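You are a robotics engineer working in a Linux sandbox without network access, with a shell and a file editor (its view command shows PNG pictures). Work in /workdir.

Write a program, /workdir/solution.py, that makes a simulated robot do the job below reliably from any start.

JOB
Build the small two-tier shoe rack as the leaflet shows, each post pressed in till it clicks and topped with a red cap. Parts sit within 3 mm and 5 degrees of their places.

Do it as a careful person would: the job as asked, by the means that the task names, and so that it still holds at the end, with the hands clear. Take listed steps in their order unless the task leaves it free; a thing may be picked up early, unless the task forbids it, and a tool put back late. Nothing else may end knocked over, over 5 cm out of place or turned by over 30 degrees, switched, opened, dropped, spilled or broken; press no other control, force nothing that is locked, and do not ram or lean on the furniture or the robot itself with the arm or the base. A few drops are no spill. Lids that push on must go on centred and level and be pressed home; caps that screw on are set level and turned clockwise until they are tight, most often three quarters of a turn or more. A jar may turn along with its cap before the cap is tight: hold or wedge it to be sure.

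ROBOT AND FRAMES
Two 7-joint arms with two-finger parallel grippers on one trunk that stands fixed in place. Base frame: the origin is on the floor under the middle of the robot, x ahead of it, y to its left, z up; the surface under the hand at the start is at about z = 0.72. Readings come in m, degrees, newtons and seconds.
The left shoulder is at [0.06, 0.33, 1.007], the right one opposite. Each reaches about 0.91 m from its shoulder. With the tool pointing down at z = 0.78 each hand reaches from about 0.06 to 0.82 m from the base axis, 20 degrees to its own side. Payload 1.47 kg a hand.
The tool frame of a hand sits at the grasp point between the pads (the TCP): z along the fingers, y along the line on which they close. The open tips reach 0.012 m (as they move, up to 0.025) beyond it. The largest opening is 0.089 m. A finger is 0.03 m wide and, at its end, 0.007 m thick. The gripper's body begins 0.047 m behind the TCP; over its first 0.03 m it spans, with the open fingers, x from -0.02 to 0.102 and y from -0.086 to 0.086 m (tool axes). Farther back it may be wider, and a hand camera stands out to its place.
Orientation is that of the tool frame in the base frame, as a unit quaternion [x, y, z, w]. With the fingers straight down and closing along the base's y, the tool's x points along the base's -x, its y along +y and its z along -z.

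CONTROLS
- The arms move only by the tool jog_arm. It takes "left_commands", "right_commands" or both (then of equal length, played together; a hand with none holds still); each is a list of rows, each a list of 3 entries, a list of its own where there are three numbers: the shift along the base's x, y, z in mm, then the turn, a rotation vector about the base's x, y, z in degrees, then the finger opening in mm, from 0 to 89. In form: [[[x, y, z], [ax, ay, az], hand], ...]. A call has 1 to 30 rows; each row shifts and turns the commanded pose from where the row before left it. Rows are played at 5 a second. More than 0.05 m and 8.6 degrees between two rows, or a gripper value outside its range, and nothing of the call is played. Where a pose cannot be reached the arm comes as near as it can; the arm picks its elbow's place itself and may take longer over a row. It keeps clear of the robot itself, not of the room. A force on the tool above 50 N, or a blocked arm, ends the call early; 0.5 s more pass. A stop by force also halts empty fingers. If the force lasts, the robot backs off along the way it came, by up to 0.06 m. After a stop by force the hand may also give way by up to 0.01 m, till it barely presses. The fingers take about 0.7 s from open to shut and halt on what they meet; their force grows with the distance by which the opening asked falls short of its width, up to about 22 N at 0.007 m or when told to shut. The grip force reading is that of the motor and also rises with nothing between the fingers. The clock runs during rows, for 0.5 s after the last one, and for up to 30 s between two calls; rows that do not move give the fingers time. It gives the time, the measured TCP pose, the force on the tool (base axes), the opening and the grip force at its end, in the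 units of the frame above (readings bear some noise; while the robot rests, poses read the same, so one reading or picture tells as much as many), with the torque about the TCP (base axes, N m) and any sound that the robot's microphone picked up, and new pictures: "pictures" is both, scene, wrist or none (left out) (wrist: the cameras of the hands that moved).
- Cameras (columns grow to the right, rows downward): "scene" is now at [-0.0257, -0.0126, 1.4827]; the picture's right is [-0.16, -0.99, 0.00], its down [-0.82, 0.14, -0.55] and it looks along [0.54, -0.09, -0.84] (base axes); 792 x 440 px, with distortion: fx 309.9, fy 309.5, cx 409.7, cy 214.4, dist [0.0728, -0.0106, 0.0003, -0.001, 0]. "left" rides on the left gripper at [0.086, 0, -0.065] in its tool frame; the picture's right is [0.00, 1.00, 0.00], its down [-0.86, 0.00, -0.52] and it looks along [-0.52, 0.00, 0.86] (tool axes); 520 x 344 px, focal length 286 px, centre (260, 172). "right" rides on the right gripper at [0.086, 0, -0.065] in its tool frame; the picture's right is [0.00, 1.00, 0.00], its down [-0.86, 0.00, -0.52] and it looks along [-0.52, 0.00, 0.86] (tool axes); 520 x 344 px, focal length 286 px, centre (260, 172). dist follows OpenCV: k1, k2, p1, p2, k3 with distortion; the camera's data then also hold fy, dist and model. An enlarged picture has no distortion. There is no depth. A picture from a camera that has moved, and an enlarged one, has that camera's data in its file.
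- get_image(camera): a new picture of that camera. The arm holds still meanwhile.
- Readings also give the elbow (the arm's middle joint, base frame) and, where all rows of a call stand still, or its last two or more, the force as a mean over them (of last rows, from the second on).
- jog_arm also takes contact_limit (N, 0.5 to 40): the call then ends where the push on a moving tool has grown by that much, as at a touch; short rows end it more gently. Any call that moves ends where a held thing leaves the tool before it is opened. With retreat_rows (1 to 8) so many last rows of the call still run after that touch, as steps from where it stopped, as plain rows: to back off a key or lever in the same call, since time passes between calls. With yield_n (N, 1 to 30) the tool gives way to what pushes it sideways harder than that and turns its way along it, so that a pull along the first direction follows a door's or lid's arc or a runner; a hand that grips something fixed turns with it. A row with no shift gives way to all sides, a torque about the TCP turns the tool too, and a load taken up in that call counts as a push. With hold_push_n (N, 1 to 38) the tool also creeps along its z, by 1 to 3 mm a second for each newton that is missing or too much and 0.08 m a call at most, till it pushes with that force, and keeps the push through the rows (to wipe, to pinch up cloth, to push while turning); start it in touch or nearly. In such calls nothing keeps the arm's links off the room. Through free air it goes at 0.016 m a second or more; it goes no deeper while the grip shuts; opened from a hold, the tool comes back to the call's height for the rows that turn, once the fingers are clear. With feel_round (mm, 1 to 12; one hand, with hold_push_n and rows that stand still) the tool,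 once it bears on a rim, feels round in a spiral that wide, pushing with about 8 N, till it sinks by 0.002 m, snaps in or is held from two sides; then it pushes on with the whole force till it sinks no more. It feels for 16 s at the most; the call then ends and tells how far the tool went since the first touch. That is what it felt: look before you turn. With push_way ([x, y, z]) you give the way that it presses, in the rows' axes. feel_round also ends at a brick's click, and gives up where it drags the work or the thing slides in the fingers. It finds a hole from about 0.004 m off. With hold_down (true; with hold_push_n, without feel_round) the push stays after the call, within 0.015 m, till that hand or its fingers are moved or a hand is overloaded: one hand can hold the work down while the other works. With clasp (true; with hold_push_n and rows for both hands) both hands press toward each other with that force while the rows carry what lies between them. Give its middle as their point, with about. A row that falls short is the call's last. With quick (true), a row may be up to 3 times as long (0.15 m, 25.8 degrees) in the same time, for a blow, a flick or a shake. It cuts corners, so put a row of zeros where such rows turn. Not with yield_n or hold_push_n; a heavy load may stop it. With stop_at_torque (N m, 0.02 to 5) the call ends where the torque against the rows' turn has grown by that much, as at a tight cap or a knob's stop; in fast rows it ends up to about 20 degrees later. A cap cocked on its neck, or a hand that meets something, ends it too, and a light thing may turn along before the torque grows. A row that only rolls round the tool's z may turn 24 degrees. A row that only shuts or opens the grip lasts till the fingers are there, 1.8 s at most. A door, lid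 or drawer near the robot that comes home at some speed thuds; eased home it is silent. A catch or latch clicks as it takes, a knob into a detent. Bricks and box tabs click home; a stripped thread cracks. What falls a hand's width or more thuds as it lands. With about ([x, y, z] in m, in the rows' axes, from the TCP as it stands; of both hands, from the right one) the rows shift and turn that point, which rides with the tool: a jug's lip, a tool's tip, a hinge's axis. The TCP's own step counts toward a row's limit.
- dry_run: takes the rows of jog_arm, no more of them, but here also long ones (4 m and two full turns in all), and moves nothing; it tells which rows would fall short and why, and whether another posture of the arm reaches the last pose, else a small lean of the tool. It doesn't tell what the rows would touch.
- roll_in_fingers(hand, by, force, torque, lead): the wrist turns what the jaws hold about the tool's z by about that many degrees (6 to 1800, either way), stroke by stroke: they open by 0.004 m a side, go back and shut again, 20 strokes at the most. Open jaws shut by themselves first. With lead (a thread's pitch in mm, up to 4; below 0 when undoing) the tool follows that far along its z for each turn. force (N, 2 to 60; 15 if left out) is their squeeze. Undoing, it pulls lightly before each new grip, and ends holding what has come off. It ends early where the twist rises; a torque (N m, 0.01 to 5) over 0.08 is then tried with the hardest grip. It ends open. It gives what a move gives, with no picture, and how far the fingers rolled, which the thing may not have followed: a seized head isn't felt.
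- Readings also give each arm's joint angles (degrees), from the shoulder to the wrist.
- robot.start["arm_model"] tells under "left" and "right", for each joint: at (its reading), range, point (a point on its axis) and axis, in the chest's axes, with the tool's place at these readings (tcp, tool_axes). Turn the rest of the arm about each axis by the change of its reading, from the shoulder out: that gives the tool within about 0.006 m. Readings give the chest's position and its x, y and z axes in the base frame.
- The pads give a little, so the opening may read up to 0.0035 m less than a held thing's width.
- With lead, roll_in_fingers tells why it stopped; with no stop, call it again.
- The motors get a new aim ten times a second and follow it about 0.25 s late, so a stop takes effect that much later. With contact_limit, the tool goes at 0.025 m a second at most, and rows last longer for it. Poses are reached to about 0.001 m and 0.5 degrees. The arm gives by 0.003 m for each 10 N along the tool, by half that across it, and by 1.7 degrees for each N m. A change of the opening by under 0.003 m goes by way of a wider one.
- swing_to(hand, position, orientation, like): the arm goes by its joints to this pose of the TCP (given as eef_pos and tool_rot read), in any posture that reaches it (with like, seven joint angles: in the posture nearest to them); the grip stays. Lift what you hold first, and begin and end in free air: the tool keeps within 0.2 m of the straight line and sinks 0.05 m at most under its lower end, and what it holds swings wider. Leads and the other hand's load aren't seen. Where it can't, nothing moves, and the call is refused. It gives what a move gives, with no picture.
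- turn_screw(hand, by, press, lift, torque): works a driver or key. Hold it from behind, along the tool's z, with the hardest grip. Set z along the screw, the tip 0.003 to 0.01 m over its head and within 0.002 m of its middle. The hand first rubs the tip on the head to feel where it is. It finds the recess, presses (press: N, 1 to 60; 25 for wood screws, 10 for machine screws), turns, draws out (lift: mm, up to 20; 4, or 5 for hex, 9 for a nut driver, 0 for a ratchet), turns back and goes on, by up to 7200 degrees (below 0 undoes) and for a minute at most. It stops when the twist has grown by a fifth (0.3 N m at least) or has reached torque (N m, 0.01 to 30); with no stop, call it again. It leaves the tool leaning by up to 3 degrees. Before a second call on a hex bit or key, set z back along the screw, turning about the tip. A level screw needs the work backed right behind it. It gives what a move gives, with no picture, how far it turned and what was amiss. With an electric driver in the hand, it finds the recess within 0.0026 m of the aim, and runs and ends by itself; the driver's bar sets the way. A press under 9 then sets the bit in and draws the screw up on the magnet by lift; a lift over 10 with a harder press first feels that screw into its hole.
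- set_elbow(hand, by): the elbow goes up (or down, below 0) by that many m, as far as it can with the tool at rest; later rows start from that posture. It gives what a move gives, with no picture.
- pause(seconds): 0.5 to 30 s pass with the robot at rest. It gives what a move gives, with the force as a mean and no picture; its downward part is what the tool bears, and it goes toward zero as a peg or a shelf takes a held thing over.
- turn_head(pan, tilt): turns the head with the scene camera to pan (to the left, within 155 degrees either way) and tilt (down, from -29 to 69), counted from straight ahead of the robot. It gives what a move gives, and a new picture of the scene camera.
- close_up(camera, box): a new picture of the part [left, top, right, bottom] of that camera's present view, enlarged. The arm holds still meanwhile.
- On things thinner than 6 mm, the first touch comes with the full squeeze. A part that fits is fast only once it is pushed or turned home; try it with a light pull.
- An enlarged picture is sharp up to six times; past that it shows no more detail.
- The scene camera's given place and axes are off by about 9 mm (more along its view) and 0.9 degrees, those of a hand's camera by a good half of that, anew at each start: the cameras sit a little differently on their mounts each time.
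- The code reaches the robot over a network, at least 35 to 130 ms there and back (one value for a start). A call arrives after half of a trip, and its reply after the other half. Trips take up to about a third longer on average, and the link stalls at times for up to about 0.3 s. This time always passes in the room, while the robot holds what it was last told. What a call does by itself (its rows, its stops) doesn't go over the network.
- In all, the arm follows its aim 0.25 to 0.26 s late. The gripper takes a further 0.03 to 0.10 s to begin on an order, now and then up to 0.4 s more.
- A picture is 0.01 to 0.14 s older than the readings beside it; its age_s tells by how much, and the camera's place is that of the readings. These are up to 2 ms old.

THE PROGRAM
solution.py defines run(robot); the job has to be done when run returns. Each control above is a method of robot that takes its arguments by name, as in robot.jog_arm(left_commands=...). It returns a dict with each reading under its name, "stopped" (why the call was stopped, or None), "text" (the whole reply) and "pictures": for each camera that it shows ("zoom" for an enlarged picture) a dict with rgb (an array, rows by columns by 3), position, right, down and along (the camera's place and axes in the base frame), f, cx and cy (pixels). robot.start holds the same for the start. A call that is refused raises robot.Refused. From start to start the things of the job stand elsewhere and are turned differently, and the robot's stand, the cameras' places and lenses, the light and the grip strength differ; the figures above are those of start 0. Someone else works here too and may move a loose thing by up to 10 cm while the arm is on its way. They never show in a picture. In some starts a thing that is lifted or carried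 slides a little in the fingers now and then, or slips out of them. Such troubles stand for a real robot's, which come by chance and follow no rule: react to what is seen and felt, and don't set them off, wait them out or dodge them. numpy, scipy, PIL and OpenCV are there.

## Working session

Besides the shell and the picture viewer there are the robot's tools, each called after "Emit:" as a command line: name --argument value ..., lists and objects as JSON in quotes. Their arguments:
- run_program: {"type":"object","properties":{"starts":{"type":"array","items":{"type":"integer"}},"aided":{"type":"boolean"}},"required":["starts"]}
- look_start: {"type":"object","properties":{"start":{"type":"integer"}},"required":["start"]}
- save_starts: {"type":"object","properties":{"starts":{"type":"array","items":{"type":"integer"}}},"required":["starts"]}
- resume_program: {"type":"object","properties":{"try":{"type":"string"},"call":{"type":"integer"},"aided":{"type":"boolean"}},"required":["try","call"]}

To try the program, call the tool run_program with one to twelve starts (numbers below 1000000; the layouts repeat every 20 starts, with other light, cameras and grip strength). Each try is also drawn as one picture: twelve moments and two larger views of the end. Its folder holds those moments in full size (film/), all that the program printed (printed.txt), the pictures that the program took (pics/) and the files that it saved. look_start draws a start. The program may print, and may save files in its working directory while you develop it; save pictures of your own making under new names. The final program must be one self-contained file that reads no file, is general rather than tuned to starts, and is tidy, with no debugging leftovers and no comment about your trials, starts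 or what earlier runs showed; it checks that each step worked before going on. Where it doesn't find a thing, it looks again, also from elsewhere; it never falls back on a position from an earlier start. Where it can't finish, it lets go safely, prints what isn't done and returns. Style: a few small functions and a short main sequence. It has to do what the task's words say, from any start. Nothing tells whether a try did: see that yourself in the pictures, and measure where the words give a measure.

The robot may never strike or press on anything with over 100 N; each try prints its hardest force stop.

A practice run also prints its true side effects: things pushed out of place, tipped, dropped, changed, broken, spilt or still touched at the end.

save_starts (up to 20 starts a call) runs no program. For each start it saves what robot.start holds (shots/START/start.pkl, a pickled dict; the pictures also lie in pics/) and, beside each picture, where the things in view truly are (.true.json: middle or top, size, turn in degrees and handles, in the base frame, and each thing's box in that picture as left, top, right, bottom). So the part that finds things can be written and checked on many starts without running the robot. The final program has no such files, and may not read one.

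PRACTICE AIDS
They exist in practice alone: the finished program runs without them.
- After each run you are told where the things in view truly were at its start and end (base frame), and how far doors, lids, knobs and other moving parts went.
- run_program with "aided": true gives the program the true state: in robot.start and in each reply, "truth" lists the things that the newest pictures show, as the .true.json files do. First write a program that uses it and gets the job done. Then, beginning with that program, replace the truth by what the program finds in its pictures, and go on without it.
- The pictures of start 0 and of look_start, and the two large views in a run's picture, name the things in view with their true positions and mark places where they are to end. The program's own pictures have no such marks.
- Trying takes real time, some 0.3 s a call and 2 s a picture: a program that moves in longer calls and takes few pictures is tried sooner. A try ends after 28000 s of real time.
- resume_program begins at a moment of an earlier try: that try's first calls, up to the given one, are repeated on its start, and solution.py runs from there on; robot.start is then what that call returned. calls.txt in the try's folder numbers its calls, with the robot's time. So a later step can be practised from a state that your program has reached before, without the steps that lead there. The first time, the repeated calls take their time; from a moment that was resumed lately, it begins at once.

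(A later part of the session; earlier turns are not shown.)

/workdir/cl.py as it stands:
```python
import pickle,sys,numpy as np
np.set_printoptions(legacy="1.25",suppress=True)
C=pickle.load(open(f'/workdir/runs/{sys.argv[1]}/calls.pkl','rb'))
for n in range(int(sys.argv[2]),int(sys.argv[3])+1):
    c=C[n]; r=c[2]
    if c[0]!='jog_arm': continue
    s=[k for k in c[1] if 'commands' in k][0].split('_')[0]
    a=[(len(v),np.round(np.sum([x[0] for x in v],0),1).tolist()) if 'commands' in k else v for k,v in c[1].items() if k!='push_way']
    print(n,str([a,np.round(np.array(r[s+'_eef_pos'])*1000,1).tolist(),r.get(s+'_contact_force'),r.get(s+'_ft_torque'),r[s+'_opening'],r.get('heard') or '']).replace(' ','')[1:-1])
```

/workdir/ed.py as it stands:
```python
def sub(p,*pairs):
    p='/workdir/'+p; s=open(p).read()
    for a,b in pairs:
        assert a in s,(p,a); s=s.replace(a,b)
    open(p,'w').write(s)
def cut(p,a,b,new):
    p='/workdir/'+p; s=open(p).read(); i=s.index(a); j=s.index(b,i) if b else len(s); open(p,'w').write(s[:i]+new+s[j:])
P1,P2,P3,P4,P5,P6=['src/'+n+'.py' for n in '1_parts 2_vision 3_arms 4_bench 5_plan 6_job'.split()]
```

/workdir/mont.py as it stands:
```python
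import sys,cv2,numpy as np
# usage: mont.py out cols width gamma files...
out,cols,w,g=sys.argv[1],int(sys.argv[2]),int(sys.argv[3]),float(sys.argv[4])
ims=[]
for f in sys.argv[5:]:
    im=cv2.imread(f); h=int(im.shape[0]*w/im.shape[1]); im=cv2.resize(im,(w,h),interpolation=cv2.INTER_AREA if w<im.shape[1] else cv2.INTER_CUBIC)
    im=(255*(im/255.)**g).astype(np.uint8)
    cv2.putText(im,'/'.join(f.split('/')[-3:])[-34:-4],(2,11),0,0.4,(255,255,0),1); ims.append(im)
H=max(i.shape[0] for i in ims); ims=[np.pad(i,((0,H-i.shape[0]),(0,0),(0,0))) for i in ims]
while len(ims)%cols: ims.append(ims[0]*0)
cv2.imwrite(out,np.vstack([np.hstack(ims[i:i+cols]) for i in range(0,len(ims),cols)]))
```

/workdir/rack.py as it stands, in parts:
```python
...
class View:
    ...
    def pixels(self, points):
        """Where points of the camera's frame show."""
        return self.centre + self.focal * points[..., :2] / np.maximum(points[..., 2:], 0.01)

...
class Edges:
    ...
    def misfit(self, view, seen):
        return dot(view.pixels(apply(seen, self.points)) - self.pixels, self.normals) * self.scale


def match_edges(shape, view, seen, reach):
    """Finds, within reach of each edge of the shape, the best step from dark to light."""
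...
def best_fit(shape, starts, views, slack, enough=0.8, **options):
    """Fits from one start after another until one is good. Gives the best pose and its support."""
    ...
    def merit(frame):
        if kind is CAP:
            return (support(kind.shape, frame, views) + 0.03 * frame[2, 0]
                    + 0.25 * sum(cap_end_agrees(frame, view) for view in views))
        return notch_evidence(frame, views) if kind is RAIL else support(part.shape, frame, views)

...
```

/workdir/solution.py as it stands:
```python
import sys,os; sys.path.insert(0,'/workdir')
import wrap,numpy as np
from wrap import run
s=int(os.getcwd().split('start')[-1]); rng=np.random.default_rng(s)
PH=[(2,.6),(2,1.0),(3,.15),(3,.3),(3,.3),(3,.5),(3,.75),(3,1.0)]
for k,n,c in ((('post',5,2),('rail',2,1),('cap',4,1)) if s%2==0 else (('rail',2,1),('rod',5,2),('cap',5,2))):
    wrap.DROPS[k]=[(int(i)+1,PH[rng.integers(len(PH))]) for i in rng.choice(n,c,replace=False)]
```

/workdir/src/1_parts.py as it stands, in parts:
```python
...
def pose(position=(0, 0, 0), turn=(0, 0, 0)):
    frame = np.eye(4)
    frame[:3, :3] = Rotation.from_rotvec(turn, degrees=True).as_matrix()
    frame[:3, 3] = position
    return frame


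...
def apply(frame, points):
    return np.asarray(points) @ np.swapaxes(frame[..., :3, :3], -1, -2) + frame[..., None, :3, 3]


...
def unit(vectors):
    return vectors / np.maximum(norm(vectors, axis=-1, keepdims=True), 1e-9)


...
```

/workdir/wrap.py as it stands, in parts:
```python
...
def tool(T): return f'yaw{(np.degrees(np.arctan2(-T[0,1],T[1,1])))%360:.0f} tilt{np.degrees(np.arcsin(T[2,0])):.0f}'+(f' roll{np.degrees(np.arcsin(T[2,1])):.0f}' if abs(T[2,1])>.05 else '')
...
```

```bash
cd /workdir && ./lg.sh 023_start61 205 275 30 | grep -v short; python3 mont.py m.jpg 4 450 1 runs/023_start64/dbg_148_held{0,1}.jpg runs/023_start61/dbg_247_held{0,1}.jpg
```

```text
== runs/023_start61
205 332 DROP rail 3 0.15 [-24.9,-224.0,238.0]
205 332 SETBACK a rail is not in the fingers
207 339 review ra0.10 ra0.00
208 339 survey scene +rail[471,-111]42 missing [0,0,0,0]
208 339 true [-19.0,-224.2,34.6]y133t1
214 355 PICK rail 0 left 1.77 [396,-91,740] az-8.8 el-0 yaw351 tilt-0 look 0.84 err[0.1,-0.4,-1.6] y81
222 367 SETBACK a rail has moved
225 375 review ra0.10 ra0.00
226 375 survey scene +rail[387,-63]1 -rail[401,-87]-9 missing [0,0,0,0]
232 388 PICK rail 0 left 1.18 [466,-114,751] az46.8 el6 yaw47 tilt-0 look 0.71 err[7.5,2.5,-5.8] y138 t10
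243 406 picked last 0.85 0.0261
247 410 held 0.76 0.82 slid [0.3,0.4,-6.5] -1.4 err[-7.3,0.4,-1.4] y-91 t2 yaw179 tilt6
253 418 touch 938.0 5
263 430 held 0.67 0.98 slid [5.2,0.1,1.1] -0.9 err[-1.7,-0.1,-1.7] y-90 yaw180 tilt8
269 437 touch 935.4 5
271 441 pressed on 4.9 {'slide': array([-0.002 ,-0.00008, 0. ])}
272 443 pressed on 16.7 {}
273 445 pressed on 12.2 {}
```

View /workdir/m.jpg

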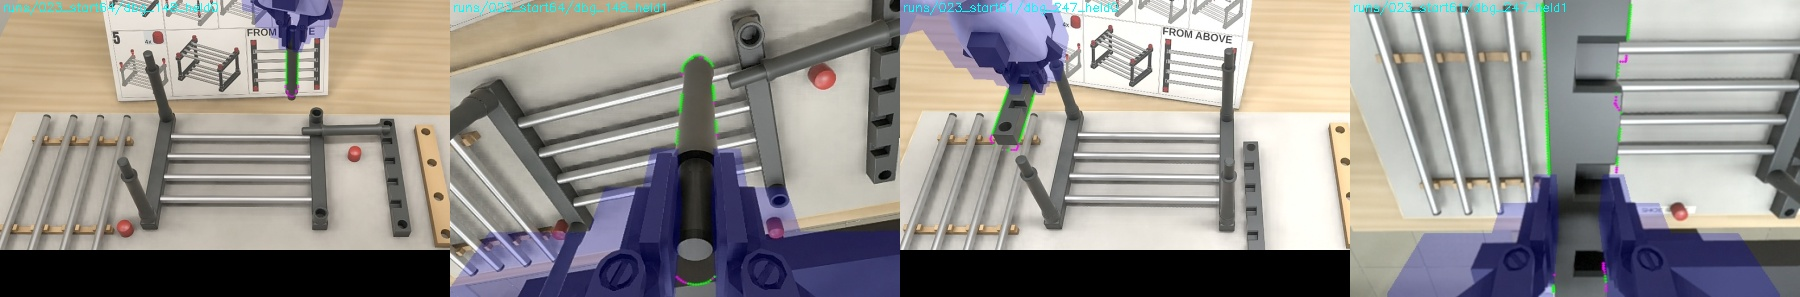

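```bash
cd /workdir && python3 - <<'E'
from ed import *
sub('hb.py',("    if not L: return None\n","    if not L or any(R.C[i][0]!='close_up' for i in range(k,n+1)): return None\n"),
("(old if v=='old' else getattr(rack,v))","(globals().get(v) or getattr(rack,v))"),
("def load(name",'''def cross(shape,T,views):
    agree=[]
    for view in views:
        seen=inv(view.pose)@T; e=match_edges(shape,view,seen,.002)
        al=unit(view.pixels(apply(seen,e.points+1e-3*X))-view.pixels(apply(seen,e.points)))
        sc=(abs(e.misfit(view,seen))<np.maximum(.0008,e.scale))*np.minimum(e.strength/.05,1); c=abs(dot(al,e.normals))>.6
        agree.append((sc.sum()+1)/(len(sc)+2)); agree.append((sc[c].sum()+1.5)/(c.sum()+3))
    return np.mean(agree)
def make(merit,margin,enough,xs,zs,ws,reaches=(0.008,0.004,0.002,0.0012),pen=0):
    def f(kind,tool,grip,views):
        pads=tool@pose(0.013*Z); T=fit(kind.shape,tool@grip,views,FIRM_GRIP,pads,reaches); best=(merit(kind.shape,T,views)+margin,T)
        for x,z,w in sorted(product(xs,zs,ws),key=lambda s:norm(np.multiply(s,(100,100,0.15)))):
            if best[0]>enough: break
            T=fit(kind.shape,pads@pose((x,0,z),w*Y)@inv(pads)@tool@grip,views,SLID_GRIP,pads,reaches); m=merit(kind.shape,T,views)-pen*norm(np.multiply((x,z,w),(100,100,0.15)))
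            if m>best[0]: best=m,T
        return best[1],best[0]
    return f
A=make(support,.06,.93,(0,.01,-.01,.025,-.025),(0,.005,.011),(0,5,-5,12,-12))
Bv=make(cross,.06,.9,(0,.01,-.01,.025,-.025),(0,.005,.011),(0,5,-5,12,-12))
Cv=make(cross,.05,.9,(0,.007,-.007,.015,-.015),(0,.005,.011),(0,4,-4,9,-9),(.004,.002,.0012),.01)
def load(name'''))
E
time python3 hb.py 24 old A Bv Cv
```

```text
post old none: xy0.7 bad 2/25 0.0s | down: xy0.8 bad 7/25 0.0s | side: xy1.8 bad 8/25 0.0s | swing: xy1.0 bad 4/25 0.0s
post A none: xy0.7 bad 3/25 0.2s | down: xy0.7 bad 7/25 0.2s | side: xy1.3 bad 5/25 0.4s | swing: xy1.0 bad 4/25 0.4s
post Bv none: xy0.7 bad 4/25 0.5s | down: xy0.9 bad 5/25 0.7s | side: xy1.3 bad 5/25 0.7s | swing: xy1.0 bad 5/25 0.7s
post Cv none: xy0.7 bad 2/25 0.4s | down: xy0.8 bad 5/25 0.6s | side: xy0.8 bad 4/25 0.6s | swing: xy0.9 bad 4/25 0.6s
rail old none: xy0.9 bad 1/24 0.0s | down: xy0.8 bad 2/24 0.0s | side: xy2.4 bad 13/24 0.0s | swing: xy0.7 bad 5/24 0.0s
rail A none: xy1.0 bad 1/24 0.2s | down: xy0.8 bad 0/24 0.2s | side: xy1.0 bad 2/24 0.5s | swing: xy0.7 bad 4/24 0.4s
rail Bv none: xy1.0 bad 1/24 1.1s | down: xy1.0 bad 2/24 1.1s | side: xy1.2 bad 5/24 1.1s | swing: xy1.4 bad 6/24 1.1s
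rail Cv none: xy0.9 bad 1/24 0.8s | down: xy1.1 bad 2/24 0.8s | side: xy1.2 bad 6/24 0.9s | swing: xy1.1 bad 6/24 0.9s
rod old none: xy0.6 bad 0/24 0.0s | down: xy0.8 bad 2/24 0.0s | side: xy0.6 bad 1/24 0.0s | swing: xy0.6 bad 5/24 0.0s
rod A none: xy0.6 bad 0/24 0.0s | down: xy0.8 bad 2/24 0.1s | side: xy0.6 bad 2/24 0.0s | swing: xy0.6 bad 4/24 0.1s
rod Bv none: xy0.6 bad 0/24 0.0s | down: xy0.8 bad 2/24 0.1s | side: xy0.6 bad 2/24 0.0s | swing: xy0.6 bad 4/24 0.1s
rod Cv none: xy0.6 bad 1/24 0.0s | down: xy0.9 bad 2/24 0.1s | side: xy0.6 bad 2/24 0.1s | swing: xy0.6 bad 4/24 0.1s
cap old none: xy0.4 bad 0/24 0.0s | down: xy0.6 bad 1/24 0.0s | side: xy0.9 bad 8/24 0.0s
cap A none: xy0.4 bad 0/24 0.0s | down: xy0.6 bad 2/24 0.0s | side: xy0.9 bad 10/24 0.0s
cap Bv none: xy0.5 bad 5/24 0.1s | down: xy0.6 bad 6/24 0.1s | side: xy0.6 bad 13/24 0.2s
cap Cv none: xy0.5 bad 3/24 0.1s | down: xy0.6 bad 11/24 0.2s | side: xy0.5 bad 14/24 0.2s
real	3m44.469s
user	7m24.304s
sys	0m0.597s
```

```bash
cd /workdir && K=post SHOW="none down" python3 hb.py 60 old Cv A
```

```text
post old none: xy0.7 bad 4/61 0.0s | down: xy0.7 bad 15/61 0.0s | side: xy1.6 bad 19/61 0.0s | swing: xy1.0 bad 8/61 0.0s
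post Cv none: xy0.7 bad 5/61 0.4s | down: xy0.8 bad 10/61 0.6s | side: xy0.8 bad 9/61 0.6s | swing: xy0.9 bad 9/61 0.6s
post A none: xy0.7 bad 5/61 0.2s | down: xy0.7 bad 10/61 0.2s | side: xy1.0 bad 10/61 0.3s | swing: xy0.9 bad 6/61 0.3s
[('post', 'down', '6_14', 93, 1.7, 1.6, 2.4), ('post', 'none', '6_15', 57, 2.8, 1.0, 1.8), ('post', 'down', '6_15', 57, 2.6, 1.1, 1.6), ('post', 'none', '3_68', 167, 0.7, 0.9, 4.3), ('post', 'down', '3_68', 167, 0.7, 0.9, 4.3), ('post', 'down', '6_12', 90, 0.2, 3.9, 0.6), ('post', 'none', '8_25', 126, 5.6, 0.8, 4.2), ('post', 'down', '8_25', 126, 6.2, 0.7, 4.7), ('post', 'down', '3_60', 128, 0.7, 4.3, 0.4), ('post', 'none', '6_17', 159, 3.0, 0.4, 2.5), ('post', 'down', '6_17', 159, 2.9, 1.0, 1.9), ('post', 'none', '6_13', 58, 0.8, 3.5, 0.1), ('post', 'down', '3_64', 148, 2.6, 0.5, 1.0), ('post', 'down', '3_66', 88, 1.1, 5.2, 0.3), ('post', 'down', '3_64', 148, 2.6, 0.5, 1.0)]
```

```bash
cd /workdir && python3 - <<'E'
from ed import *
sub('hb.py',("def load(name",'''def staged(stages,enough=.92):
    def f(kind,tool,grip,views):
        pads=tool@pose(0.013*Z); best=tool@grip,-1
        for slack,margin,slides,reaches in stages:
            if best[1]+margin>1 or best[1]>enough: continue
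            starts=[pads@pose((x,0,z),w*Y)@inv(pads)@tool@grip for x,z,w in sorted(slides,key=lambda s:norm(np.multiply(s,(100,100,0.15))))]
            r=best_fit(kind.shape,starts,views,slack,enough,axes=pads,reaches=reaches)
            if r[1]>best[1]+margin: best=r
        return best
    return f
R4=(0.008,0.004,0.002,0.0012); R3=R4[1:]; NS=(0.008,.0003,.008,.2,.4,.2)
SW=(SLID_GRIP,.12,list(product((0,.012,-.012,.03,-.03),(0,.01),(0,6,-6,14,-14))),R4)
D=staged([(FIRM_GRIP,0,[(0,0,0)],R4),(NS,.05,list(product((0,.008,-.008,.02,-.02),(0,.005,.011),(0,))),R4),SW])
Ev=staged([(FIRM_GRIP,0,[(0,0,0)],R3),(FIRM_GRIP,.03,[(0,z,0) for z in (.004,.008,.012)],R3),(NS,.06,list(product((0,.008,-.008,.02,-.02),(0,.005,.011),(0,))),R4),SW])
F=staged([(FIRM_GRIP,0,[(0,0,0)],R3),(NS,.04,list(product((0,.006,-.006,.013,-.013),(0,.005,.011),(0,))),R3),SW])
def load(name'''))
E
K="post" SHOW="none down" python3 hb.py 60 old D F Ev;K="rail rod cap" SHOW="none" python3 hb.py 30 old D F Ev
```

```text
post old none: xy0.7 bad 4/61 0.0s | down: xy0.7 bad 15/61 0.0s | side: xy1.6 bad 19/61 0.0s | swing: xy1.0 bad 8/61 0.0s
post D none: xy0.7 bad 4/61 0.2s | down: xy0.7 bad 6/61 0.2s | side: xy0.9 bad 6/61 0.2s | swing: xy1.0 bad 15/61 0.3s
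post F none: xy0.7 bad 2/61 0.2s | down: xy0.7 bad 7/61 0.2s | side: xy0.8 bad 4/61 0.2s | swing: xy1.0 bad 18/61 0.3s
post Ev none: xy0.7 bad 3/61 0.2s | down: xy0.6 bad 5/61 0.2s | side: xy0.9 bad 4/61 0.2s | swing: xy1.0 bad 17/61 0.3s
[('post', 'none', '3_68', 167, 1.0, 1.1, 4.8), ('post', 'down', '3_68', 167, 0.9, 1.0, 4.6), ('post', 'down', '6_12', 90, 0.1, 3.8, 0.6), ('post', 'none', '6_13', 58, 0.8, 3.5, 0.1), ('post', 'none', '3_65', 160, 1.4, 5.3, 0.4), ('post', 'down', '3_65', 160, 1.4, 4.2, 0.3), ('post', 'down', '3_66', 88, 1.1, 5.2, 0.3), ('post', 'down', '6_14', 159, 1.0, 3.8, 0.5)]
rail old none: xy1.0 bad 1/30 0.0s | down: xy0.9 bad 4/30 0.0s | side: xy2.5 bad 16/30 0.0s | swing: xy2.1 bad 15/30 0.0s
rail D none: xy1.1 bad 0/30 0.1s | down: xy0.9 bad 1/30 0.1s | side: xy1.2 bad 2/30 0.1s | swing: xy1.9 bad 14/30 0.4s
rail F none: xy1.0 bad 0/30 0.1s | down: xy0.9 bad 1/30 0.0s | side: xy1.2 bad 1/30 0.1s | swing: xy1.6 bad 14/30 0.3s
rail Ev none: xy1.0 bad 0/30 0.1s | down: xy0.9 bad 0/30 0.1s | side: xy1.2 bad 2/30 0.2s | swing: xy1.4 bad 13/30 0.4s
rod old none: xy0.6 bad 0/30 0.0s | down: xy0.7 bad 3/30 0.0s | side: xy0.6 bad 3/30 0.0s | swing: xy0.6 bad 2/30 0.0s
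rod D none: xy0.6 bad 0/30 0.0s | down: xy0.7 bad 3/30 0.0s | side: xy0.5 bad 0/30 0.0s | swing: xy0.5 bad 5/30 0.1s
rod F none: xy0.5 bad 1/30 0.0s | down: xy0.7 bad 3/30 0.0s | side: xy0.5 bad 0/30 0.0s | swing: xy0.6 bad 4/30 0.1s
rod Ev none: xy0.5 bad 0/30 0.0s | down: xy0.7 bad 3/30 0.0s | side: xy0.5 bad 0/30 0.0s | swing: xy0.5 bad 5/30 0.1s
cap old none: xy0.5 bad 0/30 0.0s | down: xy0.5 bad 0/30 0.0s | side: xy0.9 bad 6/30 0.0s
cap D none: xy0.5 bad 0/30 0.0s | down: xy0.6 bad 0/30 0.0s | side: xy0.7 bad 0/30 0.0s
cap F none: xy0.6 bad 0/30 0.0s | down: xy0.6 bad 0/30 0.0s | side: xy0.7 bad 0/30 0.0s
cap Ev none: xy0.5 bad 0/30 0.0s | down: xy0.6 bad 0/30 0.0s | side: xy0.6 bad 0/30 0.0s
[]
```

```bash
cd /workdir && python3 - <<'E'
from ed import *
sub('hb.py',("def load(name",'''def penal(stages,enough=.92):
    def f(kind,tool,grip,views):
        pads=tool@pose(0.013*Z); best=tool@grip,-1
        for slack,pen,slides,reaches in stages:
            if best[1]>enough-pen: continue
            starts=[pads@pose((x,0,z),w*Y)@inv(pads)@tool@grip for x,z,w in sorted(slides,key=lambda s:norm(np.multiply(s,(100,100,0.15))))]
            r=best_fit(kind.shape,starts,views,slack,enough,axes=pads,reaches=reaches)
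            if r[1]-pen>best[1]: best=r[0],r[1]-pen
        return best
    return f
SL=list(product((0,.006,-.006,.013,-.013),(0,.005,.011),(0,)))
G=penal([(FIRM_GRIP,0,[(0,0,0)],R3),(NS,.05,SL,R3),(SLID_GRIP,.11,SW[2],R4)],.95)
H=penal([(FIRM_GRIP,0,[(0,0,0)],R3),(NS,.05,SL,R3),(SLID_GRIP,.10,list(product((0,.012,-.012,.03,-.03),(0,.008),(0,4,-4,9,-9,15,-15))),R3)],.95)
def load(name'''))
E
K="post" SHOW="none" python3 hb.py 60 G H;K="rail rod cap" SHOW="none" python3 hb.py 30 G H
```

```text
post G none: xy0.7 bad 3/61 0.1s | down: xy0.8 bad 7/61 0.2s | side: xy0.8 bad 4/61 0.3s | swing: xy0.9 bad 14/61 0.4s
post H none: xy0.7 bad 3/61 0.2s | down: xy0.8 bad 8/61 0.3s | side: xy0.8 bad 5/61 0.3s | swing: xy1.0 bad 14/61 0.5s
[('post', 'none', '3_68', 167, 0.7, 0.9, 4.4), ('post', 'none', '6_17', 159, 2.8, 0.3, 2.1), ('post', 'none', '6_13', 58, 0.8, 3.5, 0.1)]
rail G none: xy1.0 bad 0/30 0.1s | down: xy0.9 bad 1/30 0.0s | side: xy1.1 bad 1/30 0.2s | swing: xy1.5 bad 9/30 0.5s
rail H none: xy1.0 bad 0/30 0.1s | down: xy0.9 bad 1/30 0.0s | side: xy1.1 bad 1/30 0.3s | swing: xy1.4 bad 9/30 0.6s
rod G none: xy0.6 bad 1/30 0.0s | down: xy0.7 bad 3/30 0.1s | side: xy0.5 bad 0/30 0.1s | swing: xy0.6 bad 4/30 0.2s
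rod H none: xy0.6 bad 1/30 0.1s | down: xy0.7 bad 3/30 0.1s | side: xy0.5 bad 0/30 0.1s | swing: xy0.6 bad 7/30 0.3s
cap G none: xy0.5 bad 0/30 0.0s | down: xy0.6 bad 0/30 0.1s | side: xy0.7 bad 0/30 0.1s
cap H none: xy0.5 bad 0/30 0.0s | down: xy0.6 bad 0/30 0.1s | side: xy0.7 bad 0/30 0.1s
[('rod', 'none', '3_69', 684, 1.0, 1.1, 2.4)]
```

```bash
cd /workdir && ./lg.sh 023_start68 150 215 30 | grep -v "short.*\] 0\.[0-9]"; python3 cl.py 023_start68 172 179 | cut -c1-130; ./lg.sh 023_start68 296 420 40 | grep -v short
```

```text
== runs/023_start68
151 282 PICK post 2 left 3.56 [431,-181,761] az87.8 el-1 yaw88 tilt44 look 0.99 err[-0.4,1.0,-0.7] t92
162 298 picked last 0.88 0.0148
166 310 follow 0.63 err[0.2,0.2,0.1]
167 310 held 0.75 0.96 slid [-1.4,0.1,8.2] -4.3 err[0.2,0.6,-0.9] t4 yaw270 tilt-47
181 329 SETBACK the rack is not to be seen
184 338 review po0.05
188 345 PICK post 3 right 1.06 [303,100,742] az92.9 el-0 yaw93 tilt-0 via [240,-139,742] az90.0 el0 look 0.97 err[0.5,0.6,-0.5] t90
197 371 picked last 0.99 0.0194
203 382 touch 759.9 3
212 401 PICK post 3 left 2.90 [243,-140,743] az90.1 el-0 yaw90 tilt52 look 0.98 err[-0.1,0.3,-0.2] t90
172 [(1,[0.3,-0.3,-0.6])],[524.6,-54.4,936.1],[-0.3,1.1,-0.2],[0.02,-0.01,0.0],0.0148,''
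173 [(13,[0.0,0.0,-12.0]),7],[524.2,-54.1,924.1],[1.2,0.7,0.9],[0.14,-0.19,0.05],0.0148,''
174 [(6,[0.0,0.0,-10.0]),8],[524.9,-54.0,914.8],[-0.1,-0.1,1.5],[0.02,-0.08,0.0],0.0148,''
175 [(6,[0.0,0.0,0.0]),9],[525.1,-54.1,913.6],[-4.2,0.9,7.3],[0.01,0.07,0.04],0.0148,'snap'
176 [(1,[0.0,0.0,1.6])],[525.0,-54.1,913.6],[-1.6,1.6,6.6],[0.01,0.05,-0.01],0.0148,''
177 [(2,[0.0,0.0,0.0])],[524.9,-54.3,913.7],[-0.5,0.0,0.0],[-0.02,0.0,0.0],0.0357,''
178 [(5,[-0.3,0.2,73.0])],[524.4,-56.0,982.1],[0.2,0.0,0.7],[-0.03,-0.02,0.02],0.0357,''
179 [(6,[0.1,55.8,7.3])],[524.7,1.4,989.6],[0.4,-0.5,-0.1],[-0.01,0.01,0.02],0.0883,''
== runs/023_start68
296 525 survey scene +rail[405,-131]-4 missing [0,0,0,0]
296 525 true [-15.4,-203.5,11.3]y-94t180
301 535 PICK rail 1 left 0.73 [405,-132,741] az176.2 el-0 yaw176 tilt-0 look 0.89 err[-0.2,0.1,-0.5] y-94 t180
313 557 ! jog_arm stopped in row 1 (left hand): the held thing left the tool; the commanded pose is now the measured one
313 557 SETBACK a rail is not in the fingers
316 564 review ra0.00
317 564 survey scene +rail[405,-131]-4 missing [0,0,0,0]
322 574 PICK rail 1 right 0.90 [405,-131,741] az176.2 el-0 yaw356 tilt-0 look 0.89 err[-0.0,0.6,-0.5] y-94 t180
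332 591 picked last 0.99 0.026
336 597 held 0.95 0.72 slid [0.6,-0.4,1.1] 0.1 err[0.5,0.7,-1.7] y89 t180 yaw179 tilt-0
350 616 set True [0.5,-0.2,-1.1] F[-0.6,-0.9,6.7] conf 0.76 err[0.2,0.6,-0.3] y90 t180 rack [0.1,0.6]
352 621 review ro0.04 ro0.00 ro0.04 ro0.04
358 629 PICK rod 0 left 0.69 [390,337,747] az-0.1 el-0 yaw180 tilt-0 look 0.85 err[-0.4,1.1,-0.3] y0
367 644 picked last 0.96 0.0123
370 648 held 0.96 slid [-0.1,-0.1,0.0] -0.0 err[0.5,-0.4,-1.1] y-90 yaw90 tilt0
376 657 touch 915.9 3
385 669 held 0.90 slid [0.1,0.0,3.5] 1.0 err[0.2,0.3,-4.1] y-90 yaw90 tilt0
392 679 touch 914.8 4
394 682 pressed False [1.9,-1.0,2.8] F[-1.3,0.6,8.4]
398 685 held 0.98 slid [-0.3,-0.2,-4.0] 2.6 err[-0.3,0.8,-1.2] y-90 yaw90 tilt-1
403 693 touch 914.3 4
412 706 held 0.88 slid [0.8,0.0,3.9] 0.9 err[0.0,0.3,-5.0] y-90 yaw90 tilt-4
419 716 touch 913.7 4
```

```bash
cd /workdir && ls && wc -l src/*.py && cat build.sh && ls -d */ | tail -30
```

```text
__pycache__
build.sh
cal0.pkl
cl.py
dev.py
e1.py
ed.py
ev.py
final_017.py
geo.py
geo2.py
geo3.py
harness.py
hb.py
lay.py
lg.sh
m.jpg
m.png
mc.py
mont.py
off.py
pics
pr.sh
rack.py
res.py
runs
shots
show.py
solution.py
src
src_021
start0
states.pkl
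t1.py
t10.py
t11.py
t12.py
t13.py
t14.py
t15.py
t16.py
t17.py
t2.py
t3.py
t4.py
t5.py
t6.py
t7.py
t8.py
t9.py
vis0.py
wrap.py
  221 src/1_parts.py
  398 src/2_vision.py
  200 src/3_arms.py
  217 src/4_bench.py
  195 src/5_plan.py
  443 src/6_job.py
 1674 total
#!/bin/bash
# build.sh [dev|final]
cd /workdir; cat src/[1-6]_*.py > rack.py
if [ "$1" = final ]; then cp rack.py solution.py; else cat > solution.py <<'F'
import sys; sys.path.insert(0,'/workdir')
from wrap import run
F
fi
python3 -c "import ast;ast.parse(open('rack.py').read())"
__pycache__/
pics/
runs/
shots/
src/
src_021/
start0/
```

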